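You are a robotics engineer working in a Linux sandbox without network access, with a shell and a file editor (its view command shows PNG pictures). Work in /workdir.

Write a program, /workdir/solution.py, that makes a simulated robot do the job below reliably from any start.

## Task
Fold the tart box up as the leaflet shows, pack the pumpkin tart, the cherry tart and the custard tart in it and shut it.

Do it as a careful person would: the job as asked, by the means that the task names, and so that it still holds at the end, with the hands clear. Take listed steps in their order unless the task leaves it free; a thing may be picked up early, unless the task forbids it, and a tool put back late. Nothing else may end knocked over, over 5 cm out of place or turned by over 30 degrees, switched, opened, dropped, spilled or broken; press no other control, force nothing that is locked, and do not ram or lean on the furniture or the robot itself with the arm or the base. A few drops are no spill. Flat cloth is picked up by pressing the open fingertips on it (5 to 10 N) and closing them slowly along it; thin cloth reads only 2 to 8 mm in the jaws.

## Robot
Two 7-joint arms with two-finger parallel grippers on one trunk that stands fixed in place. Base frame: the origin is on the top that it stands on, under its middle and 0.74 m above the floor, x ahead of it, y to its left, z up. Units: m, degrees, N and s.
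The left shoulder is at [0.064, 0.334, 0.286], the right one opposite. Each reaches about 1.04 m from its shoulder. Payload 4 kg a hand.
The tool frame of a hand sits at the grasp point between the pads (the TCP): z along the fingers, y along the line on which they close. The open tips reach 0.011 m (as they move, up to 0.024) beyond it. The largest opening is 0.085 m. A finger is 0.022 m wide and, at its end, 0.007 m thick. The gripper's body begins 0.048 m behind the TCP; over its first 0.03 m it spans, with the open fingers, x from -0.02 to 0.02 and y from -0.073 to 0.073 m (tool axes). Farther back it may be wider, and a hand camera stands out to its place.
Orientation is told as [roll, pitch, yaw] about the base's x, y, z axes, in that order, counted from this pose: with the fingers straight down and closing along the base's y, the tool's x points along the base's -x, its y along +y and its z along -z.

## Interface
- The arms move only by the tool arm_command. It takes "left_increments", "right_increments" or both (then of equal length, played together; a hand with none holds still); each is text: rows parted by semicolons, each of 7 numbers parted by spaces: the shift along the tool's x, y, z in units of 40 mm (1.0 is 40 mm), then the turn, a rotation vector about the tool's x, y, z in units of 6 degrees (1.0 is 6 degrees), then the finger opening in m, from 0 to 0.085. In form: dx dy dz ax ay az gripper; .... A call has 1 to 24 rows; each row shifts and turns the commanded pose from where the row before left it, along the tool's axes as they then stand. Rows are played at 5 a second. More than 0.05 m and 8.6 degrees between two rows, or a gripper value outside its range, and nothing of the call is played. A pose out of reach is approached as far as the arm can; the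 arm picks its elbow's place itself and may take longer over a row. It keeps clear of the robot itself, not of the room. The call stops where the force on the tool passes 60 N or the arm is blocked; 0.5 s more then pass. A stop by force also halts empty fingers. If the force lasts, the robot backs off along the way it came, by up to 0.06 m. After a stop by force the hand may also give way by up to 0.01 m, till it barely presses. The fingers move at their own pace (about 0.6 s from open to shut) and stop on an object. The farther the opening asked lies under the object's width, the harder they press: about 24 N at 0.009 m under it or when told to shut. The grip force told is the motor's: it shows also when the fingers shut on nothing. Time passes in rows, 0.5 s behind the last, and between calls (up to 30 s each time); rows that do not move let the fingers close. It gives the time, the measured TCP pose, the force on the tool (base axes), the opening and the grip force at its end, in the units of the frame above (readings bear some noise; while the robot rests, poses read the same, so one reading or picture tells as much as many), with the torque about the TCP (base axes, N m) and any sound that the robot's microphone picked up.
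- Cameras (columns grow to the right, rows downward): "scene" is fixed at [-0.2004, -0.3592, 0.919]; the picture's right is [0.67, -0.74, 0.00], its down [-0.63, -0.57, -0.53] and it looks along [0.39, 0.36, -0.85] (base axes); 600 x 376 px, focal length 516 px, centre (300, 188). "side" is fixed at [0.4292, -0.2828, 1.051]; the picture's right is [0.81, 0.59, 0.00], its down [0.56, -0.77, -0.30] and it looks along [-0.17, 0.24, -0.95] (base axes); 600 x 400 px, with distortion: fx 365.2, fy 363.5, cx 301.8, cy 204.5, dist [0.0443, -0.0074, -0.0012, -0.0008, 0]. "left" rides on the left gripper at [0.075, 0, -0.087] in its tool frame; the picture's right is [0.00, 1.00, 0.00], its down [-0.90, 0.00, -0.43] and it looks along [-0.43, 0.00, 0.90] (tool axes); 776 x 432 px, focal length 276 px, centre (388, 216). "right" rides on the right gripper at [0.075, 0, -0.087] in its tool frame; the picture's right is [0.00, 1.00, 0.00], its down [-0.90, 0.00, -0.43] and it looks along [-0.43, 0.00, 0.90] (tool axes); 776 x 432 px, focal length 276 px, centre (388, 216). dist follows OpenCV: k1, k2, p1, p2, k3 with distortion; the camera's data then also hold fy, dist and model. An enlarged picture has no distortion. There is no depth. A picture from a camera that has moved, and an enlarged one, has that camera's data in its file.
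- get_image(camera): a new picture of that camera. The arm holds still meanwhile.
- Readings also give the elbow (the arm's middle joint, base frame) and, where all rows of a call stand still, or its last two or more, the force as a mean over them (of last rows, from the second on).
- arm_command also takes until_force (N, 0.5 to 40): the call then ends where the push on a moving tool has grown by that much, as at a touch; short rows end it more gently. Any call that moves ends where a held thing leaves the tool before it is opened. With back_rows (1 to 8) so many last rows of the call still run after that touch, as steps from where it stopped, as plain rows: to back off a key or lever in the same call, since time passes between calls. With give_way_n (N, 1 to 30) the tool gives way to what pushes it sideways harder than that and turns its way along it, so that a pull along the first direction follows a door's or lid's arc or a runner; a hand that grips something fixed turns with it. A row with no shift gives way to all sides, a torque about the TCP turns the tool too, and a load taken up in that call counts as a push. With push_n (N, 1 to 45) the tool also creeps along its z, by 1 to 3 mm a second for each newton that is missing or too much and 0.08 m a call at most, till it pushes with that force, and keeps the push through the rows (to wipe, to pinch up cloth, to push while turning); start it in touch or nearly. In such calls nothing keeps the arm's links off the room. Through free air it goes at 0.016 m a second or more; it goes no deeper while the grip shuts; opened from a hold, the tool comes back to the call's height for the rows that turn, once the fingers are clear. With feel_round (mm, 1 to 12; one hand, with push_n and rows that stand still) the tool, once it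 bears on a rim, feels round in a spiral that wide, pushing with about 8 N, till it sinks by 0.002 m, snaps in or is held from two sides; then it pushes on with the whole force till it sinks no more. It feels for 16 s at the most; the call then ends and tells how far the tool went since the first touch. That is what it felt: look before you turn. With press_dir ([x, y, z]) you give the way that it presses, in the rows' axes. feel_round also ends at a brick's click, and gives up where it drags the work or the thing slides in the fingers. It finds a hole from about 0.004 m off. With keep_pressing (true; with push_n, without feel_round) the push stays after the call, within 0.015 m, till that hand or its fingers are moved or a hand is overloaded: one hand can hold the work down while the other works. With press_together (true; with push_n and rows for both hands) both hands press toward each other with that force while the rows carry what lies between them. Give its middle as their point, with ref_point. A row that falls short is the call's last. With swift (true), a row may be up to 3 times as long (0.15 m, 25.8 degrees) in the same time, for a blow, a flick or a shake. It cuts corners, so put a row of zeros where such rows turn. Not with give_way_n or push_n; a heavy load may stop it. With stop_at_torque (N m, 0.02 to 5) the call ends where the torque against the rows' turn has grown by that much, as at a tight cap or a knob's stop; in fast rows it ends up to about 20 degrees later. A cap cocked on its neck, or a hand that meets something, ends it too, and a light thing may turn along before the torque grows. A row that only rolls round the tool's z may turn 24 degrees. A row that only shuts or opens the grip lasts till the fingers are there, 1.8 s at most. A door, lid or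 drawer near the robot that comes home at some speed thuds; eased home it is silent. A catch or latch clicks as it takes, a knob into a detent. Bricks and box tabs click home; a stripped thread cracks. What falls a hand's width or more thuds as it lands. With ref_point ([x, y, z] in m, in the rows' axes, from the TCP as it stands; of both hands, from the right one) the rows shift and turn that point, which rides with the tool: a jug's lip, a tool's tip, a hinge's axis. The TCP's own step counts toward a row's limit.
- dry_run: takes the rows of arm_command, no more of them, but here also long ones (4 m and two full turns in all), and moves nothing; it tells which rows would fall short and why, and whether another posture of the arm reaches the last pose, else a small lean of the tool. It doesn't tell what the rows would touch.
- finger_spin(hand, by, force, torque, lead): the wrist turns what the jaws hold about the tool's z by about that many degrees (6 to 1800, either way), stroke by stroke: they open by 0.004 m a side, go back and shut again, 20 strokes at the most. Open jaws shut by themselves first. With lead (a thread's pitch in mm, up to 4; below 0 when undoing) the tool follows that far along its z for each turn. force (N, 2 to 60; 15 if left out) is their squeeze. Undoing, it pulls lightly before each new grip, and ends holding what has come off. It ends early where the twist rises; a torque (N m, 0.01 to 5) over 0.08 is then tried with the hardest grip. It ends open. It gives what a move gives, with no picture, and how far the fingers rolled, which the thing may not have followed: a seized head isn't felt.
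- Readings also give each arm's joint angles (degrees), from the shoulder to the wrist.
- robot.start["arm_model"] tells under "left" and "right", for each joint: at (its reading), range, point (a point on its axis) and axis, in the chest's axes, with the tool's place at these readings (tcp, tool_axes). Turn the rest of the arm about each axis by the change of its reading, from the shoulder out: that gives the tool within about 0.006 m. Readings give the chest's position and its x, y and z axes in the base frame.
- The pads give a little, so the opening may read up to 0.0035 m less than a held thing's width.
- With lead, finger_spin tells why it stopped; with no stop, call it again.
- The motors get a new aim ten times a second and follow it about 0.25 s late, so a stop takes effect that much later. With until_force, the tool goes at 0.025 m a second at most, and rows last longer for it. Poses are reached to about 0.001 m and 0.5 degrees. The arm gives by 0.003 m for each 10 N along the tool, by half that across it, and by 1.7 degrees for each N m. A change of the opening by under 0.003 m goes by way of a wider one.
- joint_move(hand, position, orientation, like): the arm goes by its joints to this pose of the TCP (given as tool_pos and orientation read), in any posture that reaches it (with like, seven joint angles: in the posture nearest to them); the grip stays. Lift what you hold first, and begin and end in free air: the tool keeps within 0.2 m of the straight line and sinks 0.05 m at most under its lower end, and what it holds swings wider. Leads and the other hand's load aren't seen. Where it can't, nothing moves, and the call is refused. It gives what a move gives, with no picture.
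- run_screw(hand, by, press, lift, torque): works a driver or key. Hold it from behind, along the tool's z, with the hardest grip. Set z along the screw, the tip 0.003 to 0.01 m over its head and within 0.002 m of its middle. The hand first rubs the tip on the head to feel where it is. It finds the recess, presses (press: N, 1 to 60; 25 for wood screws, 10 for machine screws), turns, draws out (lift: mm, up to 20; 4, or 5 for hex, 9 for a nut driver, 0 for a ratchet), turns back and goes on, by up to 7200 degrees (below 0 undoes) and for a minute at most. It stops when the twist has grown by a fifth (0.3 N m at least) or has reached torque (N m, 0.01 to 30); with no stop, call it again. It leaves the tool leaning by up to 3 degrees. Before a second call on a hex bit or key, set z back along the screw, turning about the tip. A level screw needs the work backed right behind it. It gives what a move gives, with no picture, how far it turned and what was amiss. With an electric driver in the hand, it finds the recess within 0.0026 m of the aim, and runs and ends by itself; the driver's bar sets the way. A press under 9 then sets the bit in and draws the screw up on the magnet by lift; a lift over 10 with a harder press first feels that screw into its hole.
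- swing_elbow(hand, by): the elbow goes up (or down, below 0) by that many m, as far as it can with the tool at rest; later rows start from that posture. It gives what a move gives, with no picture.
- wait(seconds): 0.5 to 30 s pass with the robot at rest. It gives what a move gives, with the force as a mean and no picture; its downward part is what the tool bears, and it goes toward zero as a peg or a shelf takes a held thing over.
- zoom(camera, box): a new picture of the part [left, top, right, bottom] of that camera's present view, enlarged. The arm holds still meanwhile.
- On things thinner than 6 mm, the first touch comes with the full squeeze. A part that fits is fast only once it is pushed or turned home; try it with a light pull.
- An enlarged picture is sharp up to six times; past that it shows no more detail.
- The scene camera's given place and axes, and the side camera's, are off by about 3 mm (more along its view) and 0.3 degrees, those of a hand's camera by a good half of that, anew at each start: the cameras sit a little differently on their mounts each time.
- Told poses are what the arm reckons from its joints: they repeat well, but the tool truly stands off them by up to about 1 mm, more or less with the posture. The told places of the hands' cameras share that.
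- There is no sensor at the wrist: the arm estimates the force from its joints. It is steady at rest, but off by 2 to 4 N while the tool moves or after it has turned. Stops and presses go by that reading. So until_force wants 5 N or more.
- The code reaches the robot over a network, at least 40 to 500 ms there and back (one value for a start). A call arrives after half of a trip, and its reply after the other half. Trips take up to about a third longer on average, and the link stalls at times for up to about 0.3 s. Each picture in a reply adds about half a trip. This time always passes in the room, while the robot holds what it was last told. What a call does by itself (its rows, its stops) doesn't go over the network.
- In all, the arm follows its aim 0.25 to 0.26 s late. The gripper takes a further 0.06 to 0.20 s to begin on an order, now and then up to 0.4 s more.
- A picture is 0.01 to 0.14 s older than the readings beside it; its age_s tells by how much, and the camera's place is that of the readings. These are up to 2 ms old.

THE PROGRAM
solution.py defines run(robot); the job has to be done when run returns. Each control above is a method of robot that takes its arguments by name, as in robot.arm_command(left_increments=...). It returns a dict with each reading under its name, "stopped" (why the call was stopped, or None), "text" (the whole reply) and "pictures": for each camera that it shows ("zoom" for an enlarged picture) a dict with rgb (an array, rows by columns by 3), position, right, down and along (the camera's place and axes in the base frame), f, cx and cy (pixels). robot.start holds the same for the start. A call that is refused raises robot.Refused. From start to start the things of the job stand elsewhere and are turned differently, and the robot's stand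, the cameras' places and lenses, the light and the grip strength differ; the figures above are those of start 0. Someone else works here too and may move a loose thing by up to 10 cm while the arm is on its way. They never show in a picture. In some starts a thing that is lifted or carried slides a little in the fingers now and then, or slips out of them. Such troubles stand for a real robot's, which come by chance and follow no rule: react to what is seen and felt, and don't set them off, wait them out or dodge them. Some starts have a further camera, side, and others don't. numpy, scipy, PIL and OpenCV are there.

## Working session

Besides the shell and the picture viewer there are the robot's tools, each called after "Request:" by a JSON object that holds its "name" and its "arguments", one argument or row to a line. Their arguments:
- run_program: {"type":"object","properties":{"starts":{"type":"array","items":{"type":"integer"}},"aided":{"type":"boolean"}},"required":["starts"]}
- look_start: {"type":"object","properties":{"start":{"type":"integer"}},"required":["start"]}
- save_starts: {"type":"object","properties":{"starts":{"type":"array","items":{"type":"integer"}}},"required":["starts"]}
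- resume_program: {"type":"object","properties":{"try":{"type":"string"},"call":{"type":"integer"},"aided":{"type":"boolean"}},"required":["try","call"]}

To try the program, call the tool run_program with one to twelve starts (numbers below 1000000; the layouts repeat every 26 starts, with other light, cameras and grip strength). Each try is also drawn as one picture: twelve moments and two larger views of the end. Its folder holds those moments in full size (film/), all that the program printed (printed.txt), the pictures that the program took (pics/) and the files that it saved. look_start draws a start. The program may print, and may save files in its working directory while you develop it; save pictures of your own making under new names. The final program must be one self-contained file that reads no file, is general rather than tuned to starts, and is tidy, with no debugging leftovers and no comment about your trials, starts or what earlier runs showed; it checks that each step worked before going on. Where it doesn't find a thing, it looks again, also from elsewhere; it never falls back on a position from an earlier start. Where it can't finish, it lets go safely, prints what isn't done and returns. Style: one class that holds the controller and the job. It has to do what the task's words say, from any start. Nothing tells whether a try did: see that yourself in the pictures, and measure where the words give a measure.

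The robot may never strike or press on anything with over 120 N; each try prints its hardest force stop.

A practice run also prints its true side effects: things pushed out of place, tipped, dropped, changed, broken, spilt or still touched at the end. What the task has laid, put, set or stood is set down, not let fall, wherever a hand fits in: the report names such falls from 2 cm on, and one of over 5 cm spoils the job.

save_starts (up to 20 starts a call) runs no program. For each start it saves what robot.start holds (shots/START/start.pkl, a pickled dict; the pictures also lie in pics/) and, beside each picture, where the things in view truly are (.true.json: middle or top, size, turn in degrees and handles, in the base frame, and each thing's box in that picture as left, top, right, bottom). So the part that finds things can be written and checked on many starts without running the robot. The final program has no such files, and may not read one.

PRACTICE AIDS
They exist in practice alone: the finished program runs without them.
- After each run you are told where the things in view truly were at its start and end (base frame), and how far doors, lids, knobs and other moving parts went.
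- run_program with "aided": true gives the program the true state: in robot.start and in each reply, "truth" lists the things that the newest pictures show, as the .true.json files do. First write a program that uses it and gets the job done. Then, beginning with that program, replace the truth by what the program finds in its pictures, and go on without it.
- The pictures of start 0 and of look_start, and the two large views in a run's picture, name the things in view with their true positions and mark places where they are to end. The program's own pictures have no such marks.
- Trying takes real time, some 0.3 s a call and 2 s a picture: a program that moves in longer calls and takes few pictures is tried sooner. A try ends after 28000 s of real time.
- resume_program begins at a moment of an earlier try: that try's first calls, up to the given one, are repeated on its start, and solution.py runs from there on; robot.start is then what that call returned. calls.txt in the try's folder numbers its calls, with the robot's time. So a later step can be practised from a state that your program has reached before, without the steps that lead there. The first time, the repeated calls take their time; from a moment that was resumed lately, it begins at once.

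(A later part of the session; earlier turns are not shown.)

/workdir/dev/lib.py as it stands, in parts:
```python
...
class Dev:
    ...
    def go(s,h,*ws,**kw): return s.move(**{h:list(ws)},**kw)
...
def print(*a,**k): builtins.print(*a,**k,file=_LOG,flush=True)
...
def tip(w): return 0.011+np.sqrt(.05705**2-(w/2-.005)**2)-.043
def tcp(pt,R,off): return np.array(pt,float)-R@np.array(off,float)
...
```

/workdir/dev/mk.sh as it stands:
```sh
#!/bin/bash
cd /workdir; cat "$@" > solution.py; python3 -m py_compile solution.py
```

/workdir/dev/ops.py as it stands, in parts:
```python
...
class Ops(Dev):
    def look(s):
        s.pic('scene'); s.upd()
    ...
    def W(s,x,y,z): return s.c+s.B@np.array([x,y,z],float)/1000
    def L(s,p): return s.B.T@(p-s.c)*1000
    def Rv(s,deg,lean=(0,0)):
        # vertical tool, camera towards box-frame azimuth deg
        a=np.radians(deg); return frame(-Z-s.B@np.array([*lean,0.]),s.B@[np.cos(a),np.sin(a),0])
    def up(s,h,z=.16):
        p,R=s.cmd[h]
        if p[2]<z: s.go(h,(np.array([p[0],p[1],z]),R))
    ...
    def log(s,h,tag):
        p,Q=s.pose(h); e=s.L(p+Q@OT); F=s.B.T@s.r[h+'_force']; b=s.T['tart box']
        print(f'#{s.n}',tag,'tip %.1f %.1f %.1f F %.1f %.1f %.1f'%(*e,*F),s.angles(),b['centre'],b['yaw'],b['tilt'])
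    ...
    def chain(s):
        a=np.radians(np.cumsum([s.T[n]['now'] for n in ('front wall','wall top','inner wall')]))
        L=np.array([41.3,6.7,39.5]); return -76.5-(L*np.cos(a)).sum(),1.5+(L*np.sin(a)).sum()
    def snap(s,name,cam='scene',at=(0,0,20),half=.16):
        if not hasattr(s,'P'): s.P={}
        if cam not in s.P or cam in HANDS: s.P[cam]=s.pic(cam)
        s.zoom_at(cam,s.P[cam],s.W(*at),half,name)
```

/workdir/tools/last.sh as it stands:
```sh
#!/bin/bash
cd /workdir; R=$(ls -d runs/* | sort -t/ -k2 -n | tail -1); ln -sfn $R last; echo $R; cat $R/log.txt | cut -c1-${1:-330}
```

Request:
{"name": "resume_program", "arguments": {
  "try": "022_start16",
  "call": 89,
  "aided": true
}}

```text
start 16: the program ran to its end; ended at 321 s after 18 calls; force stops 0; side effects: tart box is still touched; picture: runs/023_start16/film.png
truly, at the start (base frame, m): tart box middle [0.255, 0.086, 0.002], turned 95.0 degrees; pumpkin tart middle [0.197, -0.267, 0.019], turned -48.0 degrees; tart box inside top [0.253, 0.086, 0.003], turned 95.0 degrees; cherry tart middle [0.261, -0.209, 0.019], turned -48.0 degrees; custard tart middle [0.325, -0.152, 0.019], turned -48.0 degrees; tart box inner wall middle [0.399, 0.097, 0.002], turned to 0.0 degrees (shut 90.0, open 0.0); tart box left front ear middle [0.362, -0.01, 0.002], turned to -0.0 degrees (shut 90.0, open 0.0); tart box wall top middle [0.375, 0.096, 0.002], turned to 0.0 degrees (shut 90.0, open 0.0); tart box front wall middle [0.352, 0.094, 0.002], turned to -0.0 degrees (shut 90.0, open 0.0); tart box left side middle [0.263, -0.018, 0.002], turned to 0.0 degrees (shut 90.0, open 0.0); tart box right front ear middle [0.345, 0.198, 0.002], turned to -0.0 degrees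 (shut 90.0, open 0.0); tart board middle [0.261, -0.209, 0.005], turned -48.0 degrees
truly, at the end (base frame, m): tart box middle [0.28, 0.082, 0.001], turned 93.0 degrees; pumpkin tart middle [0.197, -0.267, 0.019], turned -48.0 degrees; tart box inside top [0.278, 0.081, 0.003], turned 93.0 degrees; cherry tart middle [0.261, -0.209, 0.019], turned -48.0 degrees; custard tart middle [0.325, -0.152, 0.019], turned -48.0 degrees; tart box right back ear middle [0.2, 0.143, 0.026], turned to 80.6 degrees (shut 90.0, open 0.0); tart box back wall middle [0.183, 0.076, 0.001], turned to 0.4 degrees (shut 90.0, open 0.0); tart box right side middle [0.275, 0.17, 0.022], turned to 78.1 degrees (shut 90.0, open 0.0); tart box inner wall middle [0.424, 0.09, 0.005], turned to -0.5 degrees (shut 90.0, open 0.0); tart box left back ear middle [0.21, 0.012, 0.026], turned to 88.0 degrees (shut 90.0, open 0.0); tart box wall top middle [0.401, 0.088, 0.002], turned to 8.4 degrees (shut 90.0, open 0.0); tart box front wall middle [0.377, 0.087, 0.002], turned to -0.1 degrees (shut 90.0, open 0.0); tart box left side middle [0.285, -0.007, 0.022], turned to 77.5 degrees (shut 90.0, open 0.0); tart box right front ear middle [0.352, 0.149, 0.027], turned to 85.3 degrees (shut 90.0, open 0.0); tart box left front ear middle [0.358, 0.022, 0.027], turned to 86.3 degrees (shut 90.0, open 0.0); tart box lid middle [0.091, 0.071, 0.002], turned to -0.1 degrees (shut 90.0, open 0.0)
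truly, parts that move: tart box inner wall turns from 90 (shut) to 0 (open) degrees: 0 at the start, -0.5 to 14.4 on the way, -0.5 at the end; tart box left front ear turns from 90 (shut) to 0 (open) degrees: -0 at the start, -5.1 to 149.9 on the way, 86.3 at the end; tart box wall top turns from 90 (shut) to 0 (open) degrees: 0 at the start, 0 to 27.7 on the way, 8.4 at the end; tart box front wall turns from 90 (shut) to 0 (open) degrees: -0 at the start, -0.1 to 12 on the way, -0.1 at the end; tart box left side turns from 90 (shut) to 0 (open) degrees: 0 at the start, 0 to 136.8 on the way, 77.5 at the end; tart box right front ear turns from 90 (shut) to 0 (open) degrees: -0 at the start, -9 to 148.1 on the way, 85.3 at the end; tart box right side turns from 90 (shut) to 0 (open) degrees: 0 at the start, 0 to 138.6 on the way, 78.1 at the end; tart box right back ear turns from 90 (shut) to 0 (open) degrees: 0 at the start, -9 to 151.1 on the way, 80.6 at the end
```

```bash
/workdir/tools/last.sh
```

```text
runs/023_start16
#3 ear peak tip 60.5 53.2 14.5 F -1.2 2.8 1.4 Lback_ear=88 Lfront_ear=86 Lside=78 Rback_ear=151 Rfront_ear=85 Rside=78 [0.28, 0.082, 0.002] 93.0 0
#4 ear rel tip 60.1 94.7 100.4 F 0.2 -0.1 0.1 Lback_ear=88 Lfront_ear=86 Lside=78 Rback_ear=81 Rfront_ear=85 Rside=78 [0.28, 0.082, 0.002] 93.0 0
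#13 down tip -9.0 -182.4 -0.3 F -7.0 5.4 18.2 Lback_ear=88 Lfront_ear=86 Lside=78 Rback_ear=81 Rfront_ear=85 Rside=78 [0.28, 0.082, 0.001] 93.0 0
#14 pre tip -8.1 -176.0 -0.1 F -2.2 -7.7 12.5 Lback_ear=88 Lfront_ear=86 Lside=78 Rback_ear=81 Rfront_ear=85 Rside=78 [0.28, 0.082, 0.001] 93.0 0
#15 lift tip -8.6 -173.6 10.7 F 0.6 -9.6 -0.1 front_wall=4 inner_wall=3 Lback_ear=88 Lfront_ear=86 Lside=78 Rback_ear=81 Rfront_ear=85 Rside=78 wall_top=3 [0.28, 0.082, 0.001] 93.0 0
#16 lift tip -9.1 -168.3 29.3 F -1.0 -9.5 0.7 front_wall=10 inner_wall=10 Lback_ear=88 Lfront_ear=86 Lside=78 Rback_ear=81 Rfront_ear=85 Rside=78 wall_top=11 [0.28, 0.082, 0.001] 93.0 0
#17 lift tip -9.4 -156.7 44.4 F -1.9 -6.2 2.0 front_wall=12 inner_wall=14 Lback_ear=88 Lfront_ear=86 Lside=78 Rback_ear=81 Rfront_ear=85 Rside=78 wall_top=28 [0.28, 0.082, 0.001] 93.0 0
#18 off tip -9.7 -195.4 46.2 F -1.7 0.8 0.0 inner_wall=-0 Lback_ear=88 Lfront_ear=86 Lside=78 Rback_ear=81 Rfront_ear=85 Rside=78 wall_top=8 [0.28, 0.082, 0.001] 93.0 0
edge -163.5642995819029 7.755869596349944
```

```bash
which gcc g++ cc clang tcc rustc go; python3 -c "import numba" ; python3 -c "import mujoco"; python3 -m pip list 2>/dev/null | head -50; python3 --version
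```

```text
Python 3.13.15which: no gcc in (/usr/local/sbin:/usr/local/bin:/usr/sbin:/usr/bin:/sbin:/bin)
which: no g++ in (/usr/local/sbin:/usr/local/bin:/usr/sbin:/usr/bin:/sbin:/bin)
which: no cc in (/usr/local/sbin:/usr/local/bin:/usr/sbin:/usr/bin:/sbin:/bin)
which: no clang in (/usr/local/sbin:/usr/local/bin:/usr/sbin:/usr/bin:/sbin:/bin)
which: no tcc in (/usr/local/sbin:/usr/local/bin:/usr/sbin:/usr/bin:/sbin:/bin)
which: no rustc in (/usr/local/sbin:/usr/local/bin:/usr/sbin:/usr/bin:/sbin:/bin)
which: no go in (/usr/local/sbin:/usr/local/bin:/usr/sbin:/usr/bin:/sbin:/bin)
Traceback (most recent call last):
  File "<string>", line 1, in <module>
    import numba
ModuleNotFoundError: No module named 'numba'
```

View /workdir/last/film.png

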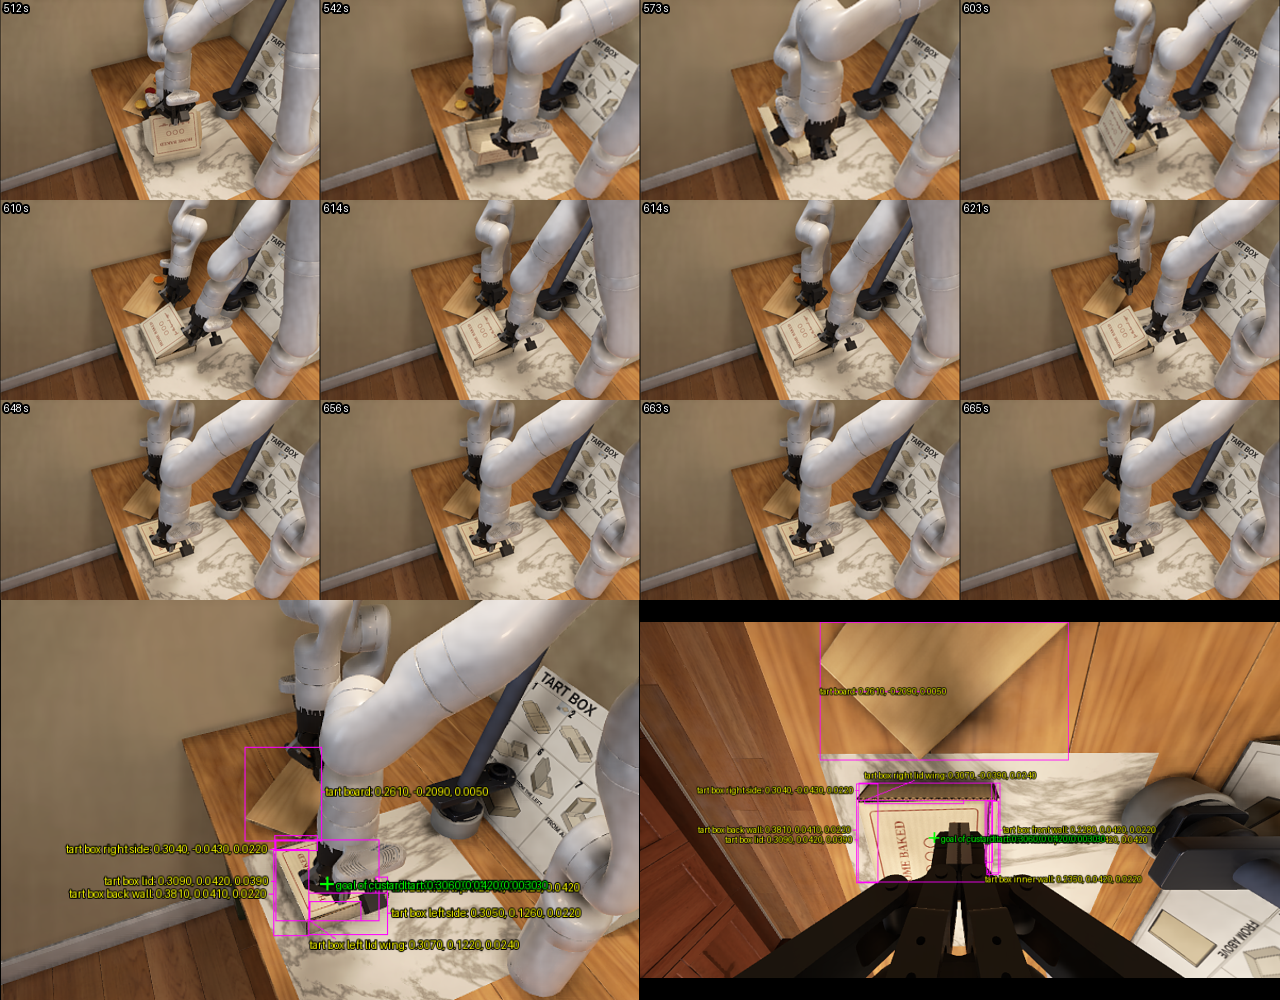

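```bash
cd /workdir; tail -19 last/calls.txt | tr '\n' ';'
cat > dev/e10.py <<'E'
def run(robot):
    d=Ops(robot); d.look()
    RW=d.Rv(-90)
    h='right'
    def at(y,z,R=RW,face=11,w=0): return (tcp(d.W(-10,y-face,z),R,[0,0,tip(w)]),R,w)
    r=87.5
    d.go(h,at(-170,20),at(-170,4)); d.go(h,at(-170,-5),until_force=6); d.log(h,'down')
    z0=d.L(d.cmd[h][0]+RW@OT)[2]+.1
    d.go(h,at(-164,z0),at(-157,z0),step=.006); d.log(h,'pre')
    for aa in ((4,8,12),(16,20,24),(28,32,36),(40,44,48)):
        d.go(h,*[at(-76.5-r*np.cos(a)+7*np.cos(a*1.5),z0+r*np.sin(a)) for a in np.radians(aa)],step=.007); d.log(h,'lift')
    d.go(h,at(-170,65),at(-185,55),step=.02); d.log(h,'off'); y,z=d.chain(); print('edge',y,z)
    if z<8: return
    R=d.Rv(0); w=.036
    def B(y,z,w=w): # y of finger B's pad face
        return (tcp(d.W(-10,y-w*500,z),R,[0,0,tip(w)]),R,w)
    d.go(h,(tcp(d.W(-10,-215,40),RW,OT),RW),B(y-13-6,40),B(y-13-6,max(1,z-22))); d.log(h,'down2')
    a0=np.degrees(np.arcsin(z/r))
    for aa in (np.linspace(a0,40,4),(48,56,64),(72,80,90)):
        d.go(h,*[B(-76.5-r*np.cos(a)-13+2*np.cos(a),max(1,r*np.sin(a)-min(z-1,22))) for a in np.radians(aa)],step=.01); d.log(h,'raise')
    d.snap('up')
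    for pts in (((-80,66),(-70,65)),((-60,63),(-52,59)),((-46,54),(-43,50))):
        d.go(h,*[B(*p) for p in pts],step=.01); d.log(h,'roll')
    d.snap('rolled')
    def S(w,z): return B(-78.5+w,z,w/1000)
    for pts in (((36,44),(36,38)),((32,33),(28,28)),((24,24),(20,20)),((15,16),(10,13)),((0,12),(0,12),(0,12))):
        r_=d.go(h,*[S(*p) if p[0]>9 else (S(9.7,p[1])[0]-Z*.0003,R,0) for p in pts],quiet=False); d.log(h,'squeeze')
    d.snap('squeezed')
    d.go(h,(None,None,.03),(None,None),(None,None)); d.log(h,'open')
    d.up(h,.12); d.log(h,'up'); d.snap('done')
E
dev/mk.sh dev/lib.py dev/ops.py dev/e10.py
```

```text
89 274.4 s get_image;90 275.1 s get_image;91 281.2 s joint_move;92 285.2 s arm_command;93 287.3 s arm_command;94 288.9 s arm_command;95 291.3 s arm_command;96 292.4 s arm_command;97 304.7 s joint_move;98 306.7 s arm_command;99 308.3 s arm_command;100 309.9 s arm_command;101 310.4 s get_image;102 312.4 s arm_command;103 314.1 s arm_command;104 315.7 s arm_command;105 317.2 s arm_command;106 318.8 s arm_command;107 320.4 s arm_command;
```

Request:
{"name": "resume_program", "arguments": {
  "try": "023_start16",
  "call": 100,
  "aided": true
}}

```text
start 16: the program ran to its end; ended at 356 s after 28 calls; force stops 0; side effects: tart box is still touched; picture: runs/024_start16/film.png
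truly, at the start (base frame, m): tart box middle [0.255, 0.086, 0.002], turned 95.0 degrees; pumpkin tart middle [0.197, -0.267, 0.019], turned -48.0 degrees; tart box inside top [0.253, 0.086, 0.003], turned 95.0 degrees; cherry tart middle [0.261, -0.209, 0.019], turned -48.0 degrees; custard tart middle [0.325, -0.152, 0.019], turned -48.0 degrees; tart box inner wall middle [0.399, 0.097, 0.002], turned to 0.0 degrees (shut 90.0, open 0.0); tart box left front ear middle [0.362, -0.01, 0.002], turned to -0.0 degrees (shut 90.0, open 0.0); tart box wall top middle [0.375, 0.096, 0.002], turned to 0.0 degrees (shut 90.0, open 0.0); tart box front wall middle [0.352, 0.094, 0.002], turned to -0.0 degrees (shut 90.0, open 0.0); tart box left side middle [0.263, -0.018, 0.002], turned to 0.0 degrees (shut 90.0, open 0.0); tart box right front ear middle [0.345, 0.198, 0.002], turned to -0.0 degrees (shut 90.0, open 0.0); tart board middle [0.261, -0.209, 0.005], turned -48.0 degrees
truly, at the end (base frame, m): tart box middle [0.281, 0.081, 0.001], turned 93.0 degrees; pumpkin tart middle [0.197, -0.267, 0.019], turned -48.0 degrees; tart box inside top [0.28, 0.081, 0.003], turned 93.0 degrees; cherry tart middle [0.261, -0.209, 0.019], turned -48.0 degrees; custard tart middle [0.325, -0.152, 0.019], turned -48.0 degrees; tart box right back ear middle [0.2, 0.144, 0.027], turned to 80.5 degrees (shut 90.0, open 0.0); tart box back wall middle [0.184, 0.076, 0.001], turned to 0.4 degrees (shut 90.0, open 0.0); tart box inner wall middle [0.38, 0.087, 0.063], turned to 1.5 degrees (shut 90.0, open 0.0); tart box right side middle [0.276, 0.171, 0.021], turned to 74.6 degrees (shut 90.0, open 0.0); tart box wall top middle [0.38, 0.087, 0.039], turned to 34.4 degrees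 (shut 90.0, open 0.0); tart box left back ear middle [0.211, 0.009, 0.028], turned to 87.9 degrees (shut 90.0, open 0.0); tart box front wall middle [0.369, 0.086, 0.019], turned to 56.2 degrees (shut 90.0, open 0.0); tart box left front ear middle [0.36, 0.02, 0.029], turned to 86.4 degrees (shut 90.0, open 0.0); tart box right front ear middle [0.353, 0.15, 0.028], turned to 85.4 degrees (shut 90.0, open 0.0); tart box left side middle [0.287, -0.009, 0.021], turned to 71.7 degrees (shut 90.0, open 0.0); tart box lid middle [0.092, 0.07, 0.002], turned to -0.2 degrees (shut 90.0, open 0.0)
truly, parts that move: tart box inner wall turns from 90 (shut) to 0 (open) degrees: 0 at the start, -0.1 to 14.2 on the way, 1.5 at the end; tart box left front ear turns from 90 (shut) to 0 (open) degrees: -0 at the start, -0 to 131.5 on the way, 86.4 at the end; tart box wall top turns from 90 (shut) to 0 (open) degrees: 0 at the start, -0.4 to 66 on the way, 34.4 at the end; tart box front wall turns from 90 (shut) to 0 (open) degrees: -0 at the start, -0 to 100 on the way, 56.2 at the end; tart box left side turns from 90 (shut) to 0 (open) degrees: 0 at the start, 0 to 77.6 on the way, 71.7 at the end; tart box right front ear turns from 90 (shut) to 0 (open) degrees: -0 at the start, -0 to 142.2 on the way, 85.4 at the end; tart box left back ear turns from 90 (shut) to 0 (open) degrees: 88 at the start, 87.9 to 88 on the way, 87.9 at the end; tart box right side turns from 90 (shut) to 0 (open) degrees: 77 at the start, 72.6 to 78.3 on the way, 74.6 at the end
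```

```bash
/workdir/tools/last.sh | sed 's/[LR]back_ear=[0-9]* //g'
```

```text
runs/024_start16
#3 down tip -9.9 -180.6 -0.2 F -0.7 -0.1 1.0 Lfront_ear=86 Lside=78 Rfront_ear=85 Rside=78 [0.28, 0.082, 0.001] 93.0 0
#4 pre tip -9.6 -174.7 1.9 F 0.2 -7.5 0.2 front_wall=1 Lfront_ear=86 Lside=78 Rfront_ear=85 Rside=78 [0.28, 0.082, 0.001] 93.0 0
#5 lift tip -10.0 -172.0 19.7 F -0.8 -6.9 -0.7 front_wall=8 inner_wall=5 Lfront_ear=86 Lside=78 Rfront_ear=85 Rside=78 wall_top=6 [0.28, 0.082, 0.001] 93.0 0
#6 lift tip -10.3 -165.9 36.5 F -0.5 -3.6 -0.6 front_wall=16 inner_wall=9 Lfront_ear=86 Lside=78 Rfront_ear=85 Rside=78 wall_top=10 [0.28, 0.082, 0.001] 93.0 0
#7 lift tip -10.5 -157.0 52.3 F -1.0 -2.3 0.0 front_wall=28 inner_wall=9 Lfront_ear=86 Lside=78 Rfront_ear=85 Rside=78 wall_top=10 [0.28, 0.082, 0.001] 93.0 0
#8 lift tip -10.3 -145.2 65.2 F -0.3 -2.8 -0.6 front_wall=40 inner_wall=9 Lfront_ear=86 Lside=78 Rfront_ear=85 Rside=78 wall_top=10 [0.28, 0.082, 0.001] 93.0 0
#9 off tip -10.7 -196.7 54.9 F 0.3 1.6 0.5 front_wall=14 Lfront_ear=86 Lside=78 Rfront_ear=85 Rside=78 [0.28, 0.082, 0.001] 93.0 0
edge -161.49396405478313 22.287918318361893
#10 down2 tip -10.3 -198.6 -0.8 F 1.0 -1.7 0.5 front_wall=14 Lfront_ear=86 Lside=78 Rfront_ear=85 Rside=78 [0.281, 0.082, 0.001] 93.0 0
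#11 raise tip -10.6 -176.1 35.0 F -0.1 -6.1 0.7 front_wall=34 inner_wall=5 Lfront_ear=86 Lside=78 Rfront_ear=85 Rside=78 wall_top=6 [0.281, 0.082, 0.001] 93.0 0
#12 raise tip -11.1 -146.7 57.0 F 0.2 -4.7 1.7 front_wall=57 inner_wall=7 Lfront_ear=86 Lside=78 Rfront_ear=85 Rside=78 wall_top=8 [0.281, 0.081, 0.001] 93.0 0
#13 raise tip -10.5 -108.7 65.0 F 0.4 -3.4 0.1 front_wall=86 inner_wall=6 Lfront_ear=88 Lside=78 Rfront_ear=88 Rside=78 wall_top=7 [0.281, 0.081, 0.001] 93.0 0
#16 roll tip -10.3 -89.5 64.5 F 0.8 -5.0 1.3 front_wall=94 inner_wall=9 Lfront_ear=111 Lside=77 Rfront_ear=112 Rside=78 wall_top=12 [0.281, 0.081, 0.001] 93.0 0
#17 roll tip -10.5 -72.5 59.3 F 1.0 -5.3 2.6 front_wall=98 inner_wall=12 Lfront_ear=130 Lside=73 Rfront_ear=141 Rside=77 wall_top=19 [0.281, 0.081, 0.001] 93.0 0
#18 roll tip -9.8 -61.9 51.5 F 1.0 -3.6 4.8 front_wall=100 inner_wall=12 Lfront_ear=132 Lside=71 Rfront_ear=142 Rside=75 wall_top=30 [0.281, 0.081, 0.001] 93.0 0
#20  | r z=65.2 err=[-0.8  0.8  3.7] 0.2d F=[1.1, 0.9, 6.9] w=38.8
#20 squeeze tip -9.0 -59.7 40.4 F 0.8 -1.2 6.9 front_wall=100 inner_wall=11 Lfront_ear=125 Lside=69 Rfront_ear=135 Rside=73 wall_top=41 [0.281, 0.081, 0.001] 93.0 0
#21  | r z=57.0 err=[-0.3  1.2  4.7] 0.3d F=[0.8, 0.8, 9.2] w=31.6
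#21 squeeze tip -8.7 -64.2 32.2 F 0.8 -0.8 9.2 front_wall=98 inner_wall=9 Lfront_ear=118 Lside=69 Rfront_ear=127 Rside=73 wall_top=40 [0.281, 0.081, 0.001] 93.0 0
#22  | r z=57.5 err=[ 2.1  1.5 12.7] 0.6d F=[0.7, -3.0, 21.9] w=29.9
#22 squeeze tip -8.5 -70.9 32.7 F -3.0 -0.5 21.9 front_wall=88 inner_wall=14 Lfront_ear=104 Lside=69 Rfront_ear=101 Rside=73 wall_top=46 [0.281, 0.081, 0.001] 93.0 0
#23  | r z=55.0 err=[ 7.2  1.8 17. ] 1.3d F=[6.4, -3.9, 29.3] w=30.3
#23 squeeze tip -8.4 -81.3 30.2 F -4.3 -6.2 29.3 front_wall=73 inner_wall=14 Lfront_ear=92 Lside=70 Rfront_ear=88 Rside=74 wall_top=63 [0.281, 0.081, 0.001] 93.0 0
#24  | r z=54.0 err=[ 8.3  1.8 17.3] 1.4d F=[7.8, -5.3, 30.6] w=30.3
#24 squeeze tip -8.5 -82.6 29.2 F -5.8 -7.5 30.6 front_wall=71 inner_wall=14 Lfront_ear=91 Lside=71 Rfront_ear=88 Rside=74 wall_top=66 [0.281, 0.081, 0.001] 93.0 0
#26 open tip -7.4 -80.5 35.7 F 0.4 -1.8 5.8 front_wall=83 inner_wall=5 Lfront_ear=97 Lside=71 Rfront_ear=94 Rside=74 wall_top=55 [0.281, 0.081, 0.001] 93.0 0
#27 up tip -10.2 -73.9 95.9 F 0.7 -0.2 1.0 front_wall=56 inner_wall=2 Lfront_ear=86 Lside=72 Rfront_ear=85 Rside=75 wall_top=34 [0.281, 0.081, 0.001] 93.0 0
```

```bash
cd /workdir/last; ls . pics; python3 -c "
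from PIL import Image
ims=[Image.open(n+'.png') for n in ('up','rolled','squeezed','done')]
w,h=ims[0].size;print(w,h);M=Image.new('RGB',(2*w,2*h))
for i,m in enumerate(ims):M.paste(m.resize((w,h)),(i%2*w,i//2*h))
M.save('/workdir/pics/m.png')"
cat > /workdir/tools/mos.py <<'E'
import sys
from PIL import Image
n=int(sys.argv[1]); fs=sys.argv[2:]; ims=[Image.open(f if f.endswith('.png') else '/workdir/last/'+f+'.png') for f in fs]
w=min(ims[0].size[0],1800//n); h=int(w*ims[0].size[1]/ims[0].size[0]); M=Image.new('RGB',(n*w,-(-len(ims)//n)*h))
for i,m in enumerate(ims): m.thumbnail((w,h)); M.paste(m,(i%n*w,i//n*h))
M.save('/workdir/pics/m.png')
E
```

```text
.:
calls.txt
done.png
film
film.png
log.txt
pics
printed.txt
rolled.png
solution.py
squeezed.png
up.png

pics:
133_scene.json
133_scene.png
147_scene.json
147_scene.png
148_zoom.json
148_zoom.png
152_zoom.json
152_zoom.png
158_zoom.json
158_zoom.png
162_zoom.json
162_zoom.png
600 376
```

View /workdir/pics/m.png

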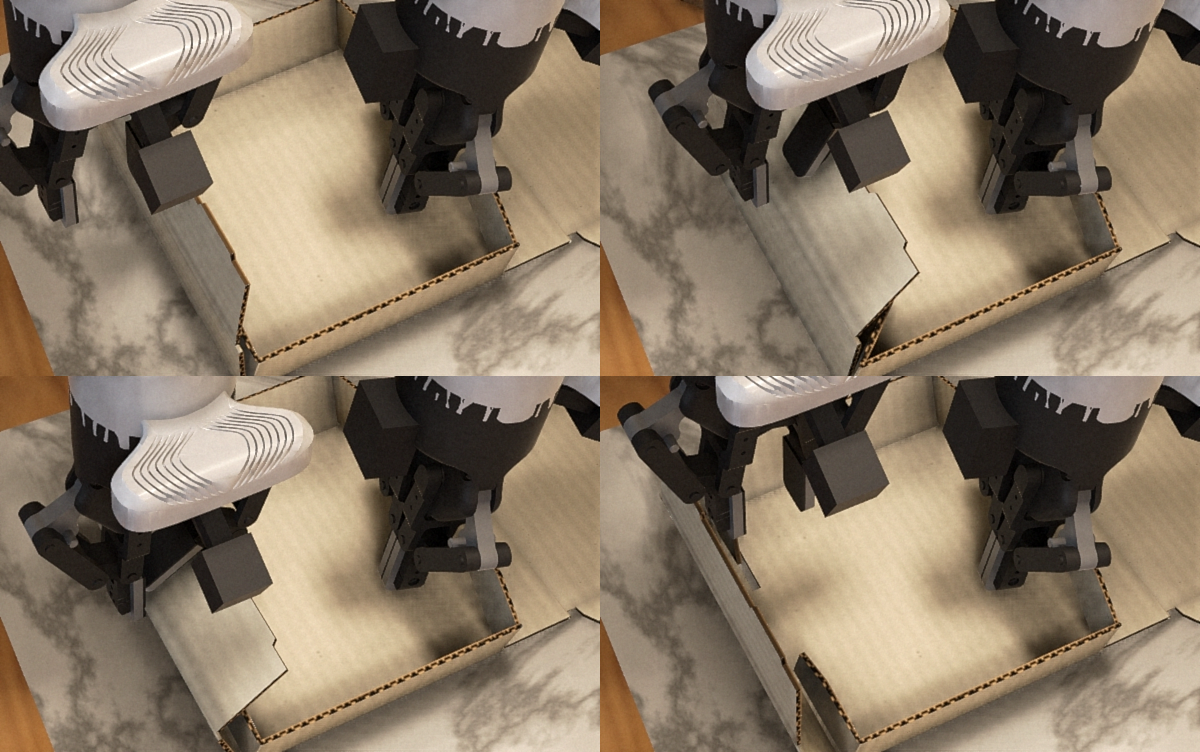

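```bash
cd /workdir
cat > dev/e10.py <<'E'
def run(robot):
    d=Ops(robot); d.look(); h='right'; r=87.5
    y,z=d.chain(); R=d.Rv(0)
    def C(y,z,w=0): return (tcp(d.W(-10,y,z),R,[0,0,tip(w/1000)]),R,w/1000)
    d.go(h,C(y-19,40),C(y-19,2),*[C(-76.5-r*np.cos(a)-13+2*np.cos(a),max(1,r*np.sin(a)-20)) for a in np.radians([20,30,40,50,60,70,80,88])],step=.025); d.log(h,'raise')
    for pts in (((-75,68),(-62,66)),((-50,60),(-46,55)),((-54,52),(-54,49))):
        d.go(h,*[C(*p) for p in pts],step=.012); d.log(h,'roll')
    d.go(h,C(-57,49,14),C(-61,49,26),C(-63.5,49,35),C(-63.5,49,35)); d.log(h,'opened')
    d.snap('rolled')
    def S(w,z): return C(-79+w/2,z,w)
    for pts in (((35,44),(35,38)),((31,33),(27,28)),((23,24),(19,20)),((15,16),(10,13)),((0,12),(0,12),(0,12))):
        r_=d.go(h,*[S(*p) if p[0]>9 else (S(9.7,p[1])[0]-Z*.0003,R,0) for p in pts],quiet=False); d.log(h,'squeeze')
    d.snap('squeezed')
    d.go(h,(None,None,.03),(None,None),(None,None)); d.log(h,'open')
    d.up(h,.12); d.log(h,'up'); d.snap('done')
E
dev/mk.sh dev/lib.py dev/ops.py dev/e10.py
```

```text
(no output)
```

Request:
{"name": "resume_program", "arguments": {
  "try": "024_start16",
  "call": 109,
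  "aided": true
}}

```text
start 16: the program ran to its end; ended at 352 s after 17 calls; force stops 0; side effects: tart box is still touched; picture: runs/025_start16/film.png
truly, at the start (base frame, m): tart box middle [0.255, 0.086, 0.002], turned 95.0 degrees; pumpkin tart middle [0.197, -0.267, 0.019], turned -48.0 degrees; tart box inside top [0.253, 0.086, 0.003], turned 95.0 degrees; cherry tart middle [0.261, -0.209, 0.019], turned -48.0 degrees; custard tart middle [0.325, -0.152, 0.019], turned -48.0 degrees; tart box inner wall middle [0.399, 0.097, 0.002], turned to 0.0 degrees (shut 90.0, open 0.0); tart box left front ear middle [0.362, -0.01, 0.002], turned to -0.0 degrees (shut 90.0, open 0.0); tart box wall top middle [0.375, 0.096, 0.002], turned to 0.0 degrees (shut 90.0, open 0.0); tart box front wall middle [0.352, 0.094, 0.002], turned to -0.0 degrees (shut 90.0, open 0.0); tart box left side middle [0.263, -0.018, 0.002], turned to 0.0 degrees (shut 90.0, open 0.0); tart box right front ear middle [0.345, 0.198, 0.002], turned to -0.0 degrees (shut 90.0, open 0.0); tart board middle [0.261, -0.209, 0.005], turned -48.0 degrees
truly, at the end (base frame, m): tart box middle [0.281, 0.081, 0.001], turned 93.0 degrees; pumpkin tart middle [0.197, -0.267, 0.019], turned -48.0 degrees; tart box inside top [0.28, 0.081, 0.003], turned 93.0 degrees; cherry tart middle [0.261, -0.209, 0.019], turned -48.0 degrees; custard tart middle [0.325, -0.152, 0.019], turned -48.0 degrees; tart box right back ear middle [0.201, 0.142, 0.026], turned to 80.5 degrees (shut 90.0, open 0.0); tart box back wall middle [0.184, 0.076, 0.001], turned to 0.4 degrees (shut 90.0, open 0.0); tart box inner wall middle [0.374, 0.087, 0.063], turned to 1.5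 degrees (shut 90.0, open 0.0); tart box right side middle [0.276, 0.169, 0.022], turned to 79.5 degrees (shut 90.0, open 0.0); tart box wall top middle [0.379, 0.087, 0.04], turned to 42.1 degrees (shut 90.0, open 0.0); tart box left back ear middle [0.211, 0.012, 0.026], turned to 87.9 degrees (shut 90.0, open 0.0); tart box front wall middle [0.369, 0.086, 0.019], turned to 57.7 degrees (shut 90.0, open 0.0); tart box left front ear middle [0.36, 0.023, 0.026], turned to 86.4 degrees (shut 90.0, open 0.0); tart box right front ear middle [0.352, 0.148, 0.026], turned to 86.6 degrees (shut 90.0, open 0.0); tart box left side middle [0.286, -0.007, 0.022], turned to 79.1 degrees (shut 90.0, open 0.0); tart box lid middle [0.092, 0.07, 0.002], turned to -0.2 degrees (shut 90.0, open 0.0)
truly, parts that move: tart box inner wall turns from 90 (shut) to 0 (open) degrees: 0 at the start, -0.1 to 12.3 on the way, 1.5 at the end; tart box left front ear turns from 90 (shut) to 0 (open) degrees: -0 at the start, -0 to 139.8 on the way, 86.4 at the end; tart box wall top turns from 90 (shut) to 0 (open) degrees: 0 at the start, -0.4 to 80.1 on the way, 42.1 at the end; tart box front wall turns from 90 (shut) to 0 (open) degrees: -0 at the start, -0 to 102.1 on the way, 57.7 at the end; tart box left side turns from 90 (shut) to 0 (open) degrees: 0 at the start, 0 to 79.1 on the way, 79.1 at the end; tart box right front ear turns from 90 (shut) to 0 (open) degrees: -0 at the start, -0 to 148.6 on the way, 86.6 at the end; tart box right back ear turns from 90 (shut) to 0 (open) degrees: 80.6 at the start, 80.5 to 80.6 on the way, 80.5 at the end; tart box back wall turns from 90 (shut) to 0 (open) degrees: 0.4 at the start, 0.4 to 0.4 on the way, 0.4 at the end
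```

```bash
cd /workdir; tools/last.sh | sed 's/[LR]back_ear=[0-9]* //g'; python3 tools/mos.py 3 rolled squeezed done
```

```text
runs/025_start16
#2 raise tip -9.7 -92.7 67.5 F 0.8 -4.3 -0.5 front_wall=83 inner_wall=6 Lfront_ear=88 Lside=78 Rfront_ear=88 Rside=78 wall_top=7 [0.281, 0.082, 0.001] 93.0 0
#3 roll tip -9.8 -64.4 66.6 F 0.5 -6.6 0.8 front_wall=98 inner_wall=12 Lfront_ear=128 Lside=75 Rfront_ear=136 Rside=77 wall_top=16 [0.281, 0.081, 0.001] 93.0 0
#4 roll tip -9.6 -48.5 57.4 F 0.1 -6.4 3.3 front_wall=102 inner_wall=12 Lfront_ear=140 Lside=71 Rfront_ear=149 Rside=73 wall_top=37 [0.281, 0.081, 0.001] 93.0 0
#5 roll tip -8.0 -53.2 53.4 F 1.2 -0.7 8.0 front_wall=101 inner_wall=12 Lfront_ear=133 Lside=70 Rfront_ear=137 Rside=71 wall_top=42 [0.281, 0.081, 0.001] 93.0 0
#6 opened tip -8.4 -62.7 51.8 F 0.3 -0.7 5.5 front_wall=102 inner_wall=10 Lfront_ear=136 Lside=69 Rfront_ear=137 Rside=70 wall_top=43 [0.281, 0.081, 0.001] 93.0 0
#9  | r z=68.5 err=[-2.7  2.2  6.8] 0.4d F=[-1.8, 0.4, 12.1] w=37.7
#9 squeeze tip -7.6 -58.8 43.7 F 0.5 1.8 12.1 front_wall=102 inner_wall=11 Lfront_ear=137 Lside=70 Rfront_ear=137 Rside=70 wall_top=53 [0.281, 0.081, 0.001] 93.0 0
#10  | r z=56.7 err=[-0.2  2.8  4.3] 0.3d F=[0.3, 3.0, 6.7] w=30.9
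#10 squeeze tip -7.3 -65.6 31.9 F 3.0 -0.5 6.7 front_wall=98 inner_wall=6 Lfront_ear=118 Lside=70 Rfront_ear=118 Rside=70 wall_top=46 [0.281, 0.081, 0.001] 93.0 0
#11  | r z=56.1 err=[ 1.3  2.5 11.2] 0.8d F=[0.0, -1.3, 18.9] w=29.6
#11 squeeze tip -7.5 -71.2 31.3 F -1.3 0.1 18.9 front_wall=88 inner_wall=10 Lfront_ear=106 Lside=71 Rfront_ear=106 Rside=71 wall_top=54 [0.281, 0.081, 0.001] 93.0 0
#12  | r z=51.1 err=[ 1.8  3.3 13. ] 0.7d F=[0.2, -1.5, 22.2] w=29.9
#12 squeeze tip -6.7 -76.2 26.3 F -1.5 -0.1 22.2 front_wall=82 inner_wall=6 Lfront_ear=108 Lside=77 Rfront_ear=108 Rside=77 wall_top=76 [0.281, 0.081, 0.001] 93.0 0
#13  | r z=50.8 err=[ 2.3  3.4 14.1] 0.8d F=[0.8, -1.2, 24.1] w=29.9
#13 squeeze tip -6.6 -76.9 26.0 F -1.2 -0.7 24.1 front_wall=80 inner_wall=4 Lfront_ear=108 Lside=78 Rfront_ear=107 Rside=78 wall_top=80 [0.281, 0.081, 0.001] 93.0 0
#15 open tip -6.2 -76.4 30.5 F -0.5 -1.3 5.9 front_wall=86 inner_wall=3 Lfront_ear=98 Lside=79 Rfront_ear=97 Rside=80 wall_top=64 [0.281, 0.081, 0.001] 93.0 0
#16 up tip -9.4 -74.4 96.0 F 1.2 -1.3 1.7 front_wall=58 inner_wall=2 Lfront_ear=86 Lside=79 Rfront_ear=87 Rside=80 wall_top=42 [0.281, 0.081, 0.001] 93.0 0
```

View /workdir/pics/m.png

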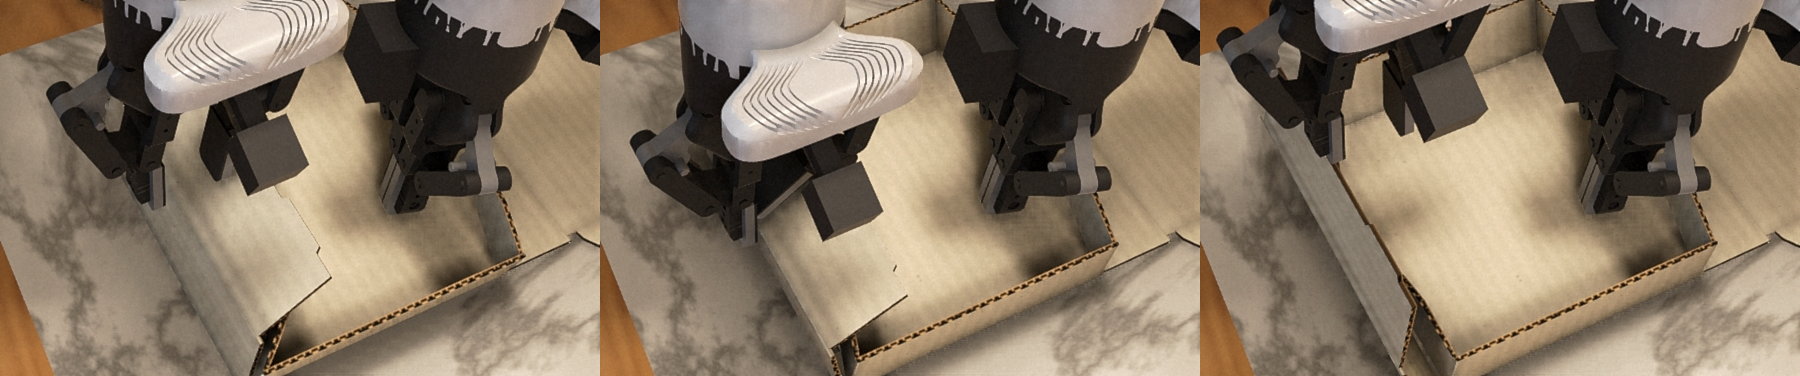

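```bash
cd /workdir; for r in 016 017 018 019; do echo == $r; cut -c1-200 runs/${r}_start16/log.txt | tail -22; done; cat dev/e7.py
```

```text
== 016
10 | r z=27.7 err=[ 0.  -5.3 -2.7] 0.9d F=[1.0, -10.7, -1.0] w=0.0 4.3 [-6.9, 0.7, 43.5] [0.255, 0.086, 0.001]
13 | r z=30.3 err=[ 0.1 -5.6 -1.9] 0.8d F=[1.1, -10.1, -2.1] w=0.0 7.7 [-7.0, 0.8, 43.8] [0.255, 0.086, 0.002]
16 | r z=31.1 err=[ 0.  -5.8 -2.9] 0.9d F=[1.2, -9.6, -2.7] w=0.0 9.2 [-7.0, 1.4, 43.9] [0.255, 0.086, 0.002]
20 | r z=33.7 err=[ 0.2 -6.2 -2.6] 0.9d F=[1.5, -9.8, -3.3] w=0.0 12.0 [-7.1, 1.0, 43.6] [0.255, 0.086, 0.002]
    released box [0.255, 0.086, 0.001] 95.0 tilt 0 
===== pad tilt6 6
#27  stopped in row 1 (right hand): TOUCH | r z=23.8 err=[ 0.5 -0.4  5. ] 0.2d F=[-1.1, 0.2, 1.9] w=50.3
#28  stopped in row 1 (right hand): TOUCH | r z=24.0 err=[ 1.  -5.2  0.1] 0.4d F=[0.4, -1.7, -0.4] w=50.7
z0 0.08934108506486174 edge [-123.2733   -0.5403    0.1893]
#29  | r z=23.8 err=[ 1.  -5.  -0.1] 0.4d F=[4.6, -10.1, 0.1] w=52.0
1 | r z=23.8 err=[ 0.8 -4.8 -0.7] 0.5d F=[4.7, -10.1, 0.5] w=52.0 -0.0 [-4.8, 1.5, 43.5] [0.255, 0.086, 0.001]
2 | r z=24.0 err=[ 0.8 -5.  -1.1] 0.4d F=[4.1, -8.8, -0.6] w=51.7 0.2 [-4.5, 1.7, 43.4] [0.255, 0.086, 0.001]
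3 | r z=24.1 err=[ 0.8 -4.9 -1.5] 0.5d F=[3.5, -10.0, -0.9] w=52.0 0.4 [-4.5, 1.8, 43.3] [0.255, 0.086, 0.001]
4 | r z=25.0 err=[ 0.5 -4.7 -1.2] 0.5d F=[3.5, -9.6, -1.5] w=52.0 1.6 [-4.4, 2.2, 43.3] [0.255, 0.086, 0.001]
5 | r z=25.7 err=[ 0.5 -4.7 -1.1] 0.5d F=[3.4, -10.3, -1.8] w=52.0 2.6 [-4.4, 2.0, 43.2] [0.255, 0.087, 0.001]
6 | r z=25.8 err=[ 0.4 -4.6 -1.6] 0.5d F=[3.6, -10.4, -1.7] w=52.0 2.6 [-4.5, 2.5, 43.4] [0.255, 0.087, 0.001]
8 | r z=26.7 err=[ 0.7 -5.1 -1.8] 0.5d F=[3.9, -10.2, -2.0] w=51.7 3.9 [-4.1, 2.6, 43.4] [0.255, 0.087, 0.001]
10 | r z=27.8 err=[ 0.4 -4.9 -1.9] 0.5d F=[3.3, -10.3, -2.7] w=51.7 5.2 [-4.1, 2.4, 43.6] [0.255, 0.087, 0.001]
13 | r z=29.6 err=[ 0.5 -5.2 -1.8] 0.4d F=[3.2, -9.7, -3.3] w=51.7 7.9 [-3.8, 2.7, 43.4] [0.255, 0.087, 0.002]
16 | r z=31.1 err=[ 0.4 -5.2 -2. ] 0.4d F=[3.3, -8.8, -3.4] w=51.7 9.9 [-3.9, 2.4, 43.6] [0.255, 0.087, 0.002]
20 | r z=33.2 err=[ 0.1 -5.5 -2.1] 0.4d F=[2.7, -9.2, -4.4] w=51.7 12.6 [-4.0, 2.7, 43.5] [0.255, 0.087, 0.002]
    released box [0.255, 0.087, 0.001] 95.0 tilt 0 
== 017
#1 jmove left [  32.    8.  -16.  127.    3.   46. -144.]
#2 jmove right [  63.   15.   12.  116.   -4.   49. -134.]
#5  stopped in row 1 (left hand): TOUCH | l z=26.7 err=[ 0.2 -0.2  6.9] 0.2d F=[-1.2, -0.3, 2.6] w=0.0
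#6  | l z=26.1 err=[-0.4 -0.1 -0.6] 0.2d F=[-5.0, 1.6, 43.6] w=0.0
#7  stopped in row 1 (right hand): TOUCH | r z=24.2 err=[ 0.3 -0.2  4.4] 0.2d F=[0.5, 0.5, 1.4] w=0.0
0 tip -124.7 -0.2 F -12.7 5.0  [0.255, 0.086, 0.001] 0
10 tip -124.2 4.6 F -9.6 -1.7 Lside=7 [0.255, 0.086, 0.001] 0
20 tip -123.1 10.5 F -9.8 -3.2 Lside=14 [0.255, 0.086, 0.001] 0
26 tip -114.4 16.8 F -0.3 1.4  [0.255, 0.086, 0.001] 0
32 tip -112.9 21.6 F 0.6 0.9  [0.255, 0.086, 0.001] 0
40 tip -109.3 25.9 F -0.6 0.7  [0.255, 0.086, 0.001] 0
50 tip -106.0 31.1 F 0.3 0.8  [0.255, 0.086, 0.001] 0
released tip -135.1 25.5 F -0.2 -0.6  [0.255, 0.086, 0.001] 0
== 018
#2 jmove right [  64.   15.   13.  116.   -4.   49. -134.]
#5  stopped in row 1 (left hand): TOUCH | l z=26.7 err=[ 0.2 -0.4  6.9] 0.2d F=[-1.1, -0.5, 2.3] w=0.0
#6  | l z=26.2 err=[-0.3  0.  -0.5] 0.2d F=[-4.9, 1.4, 42.9] w=0.0
#7  stopped in row 1 (right hand): TOUCH | r z=24.1 err=[0.1 0.2 4.3] 0.2d F=[0.3, 1.0, 1.2] w=0.0
0 tip -124.4 -0.5 F -20.2 7.2  [0.255, 0.086, 0.001] 0
15 tip -123.3 7.1 F -15.8 -1.6 Lside=11 [0.255, 0.086, 0.001] 0
22 tip -122.4 11.5 F -15.8 -0.5 Lside=17 [0.254, 0.086, 0.001] 0
28 tip -120.2 17.2 F -14.4 0.1 Lside=26 [0.254, 0.086, 0.001] 0
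34 tip -118.1 21.4 F -12.9 2.0 Lside=31 [0.254, 0.086, 0.001] 0
40 tip -115.8 24.5 F -8.9 1.4 Lside=34 [0.254, 0.087, 0.001] 0
50 tip -107.6 30.8 F -0.1 -0.1 Lside=12 [0.254, 0.087, 0.001] 0
released tip -135.4 25.5 F 0.6 0.9 Lside=12 [0.254, 0.087, 0.001] 0
push tip -98.4 23.8 F -4.1 1.3 Lside=70 [0.254, 0.087, 0.001] 0
push tip -88.8 24.1 F -4.0 1.8 Lside=84 [0.254, 0.087, 0.001] 0
released tip -120.2 24.3 F 1.5 0.7 Lside=41 [0.254, 0.087, 0.001] 0
push tip -82.4 24.2 F -6.9 2.7 Lside=95 [0.255, 0.087, 0.001] 0
released tip -120.5 23.7 F 1.5 1.4 Lside=47 [0.255, 0.087, 0.001] 0
push tip -73.5 19.6 F -6.9 1.9 Lside=120 [0.255, 0.087, 0.001] 0
released tip -120.1 24.3 F 1.0 0.3 Lside=60 [0.255, 0.087, 0.001] 0
push tip -66.2 19.5 F -7.5 4.6 Lback_ear=-1 Lfront_ear=-1 Lside=135 [0.255, 0.087, 0.001] 0
released tip -120.3 24.4 F 0.7 -0.3 Lback_ear=-1 Lfront_ear=-1 Lside=69 [0.255, 0.087, 0.001] 0
20 s tip -120.2 24.2 F 0.4 1.2 Lback_ear=-1 Lfront_ear=-1 Lside=69 [0.255, 0.086, 0.001] 0
== 019
push tip -65.8 19.8 F -7.9 2.4 135.3 [0.255, 0.086, 0.001] 0
released tip -110.2 26.5 F 0.5 0.5 72.6 [0.255, 0.086, 0.001] 0
push tip -66.0 19.7 F -6.3 4.0 135.4 [0.255, 0.086, 0.001] 0
released tip -109.7 26.2 F 0.9 -0.7 75.0 [0.255, 0.086, 0.001] 0
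push tip -66.3 19.7 F -6.8 2.7 135.3 [0.255, 0.086, 0.001] 0
held tip -65.6 19.9 F -5.8 2.5 135.8 [0.255, 0.087, 0.001] 0
released tip -109.1 26.3 F 1.3 -1.1 80.9 [0.255, 0.087, 0.001] 0
push tip -64.6 17.1 F -15.9 13.1 141.0 [0.255, 0.087, 0.001] 0
released tip -109.9 26.0 F 0.9 0.6 82.5 [0.255, 0.087, 0.001] 0
push tip -63.5 15.5 F -17.7 21.6 145.2 [0.255, 0.087, 0.001] 0
released tip -110.1 25.9 F 0.8 0.2 84.4 [0.255, 0.087, 0.001] 0
push tip -62.6 14.3 F -19.0 25.7 148.5 [0.255, 0.087, 0.001] 0
released tip -109.8 26.4 F 1.4 0.7 86.5 [0.255, 0.087, 0.001] 0
push tip -61.5 12.6 F -15.8 23.9 153.4 [0.255, 0.087, 0.001] 0
released tip -110.3 26.5 F 0.6 0.8 89.1 [0.255, 0.087, 0.001] 0
push tip -60.4 10.1 F -14.0 18.3 159.8 [0.255, 0.087, 0.001] 0
held tip -59.8 9.9 F -13.0 18.2 160.2 [0.255, 0.087, 0.001] 0
released tip -109.8 25.9 F 1.8 0.2 96.1 [0.255, 0.087, 0.001] 0
30 s tip -110.3 25.9 F 1.4 0.9 96.0 [0.255, 0.087, 0.001] 0
def run(robot):
    d=Dev(robot); d.pic('scene')
    c,B=d.box(); W=lambda x,y,z:c+B@np.array([x,y,z])/1000
    X=B[:,0]; Y=B[:,1]; Z=np.array([0,0,1.])
    RR=d.cmd['right'][1]; oR=[-.011,0,tip(0)]
    def log(tag):
        p,Q=d.pose('right'); e=B.T@(p+Q@oR-c)*1000; F=B.T@d.r['right_force']
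        print(tag,'tip %.1f %.1f F %.1f %.1f'%(e[0],e[2],F[0],F[2]),d.T['left side']['now'],d.T['tart box']['centre'],d.T['tart box']['tilt'])
    def at(x,z): return tcp(W(x,0,z),RR,oR)
    def cyc(x,z,hold=0):
        d.go('right',(at(-100,26),RR),(at(-70,24),RR),(at(x,z),RR),step=.01); log('push')
        if hold: d.call('wait',seconds=hold); log('held')
        d.go('right',(at(-70,26),RR),(at(-110,26),RR),step=.02);  log('released')
    cyc(-62,20); cyc(-62,20); cyc(-62,20,25)
    cyc(-56,14); cyc(-54,9); cyc(-54,6); cyc(-54,4); cyc(-54,4,20)
    d.call('wait',seconds=30); log('30 s')
```

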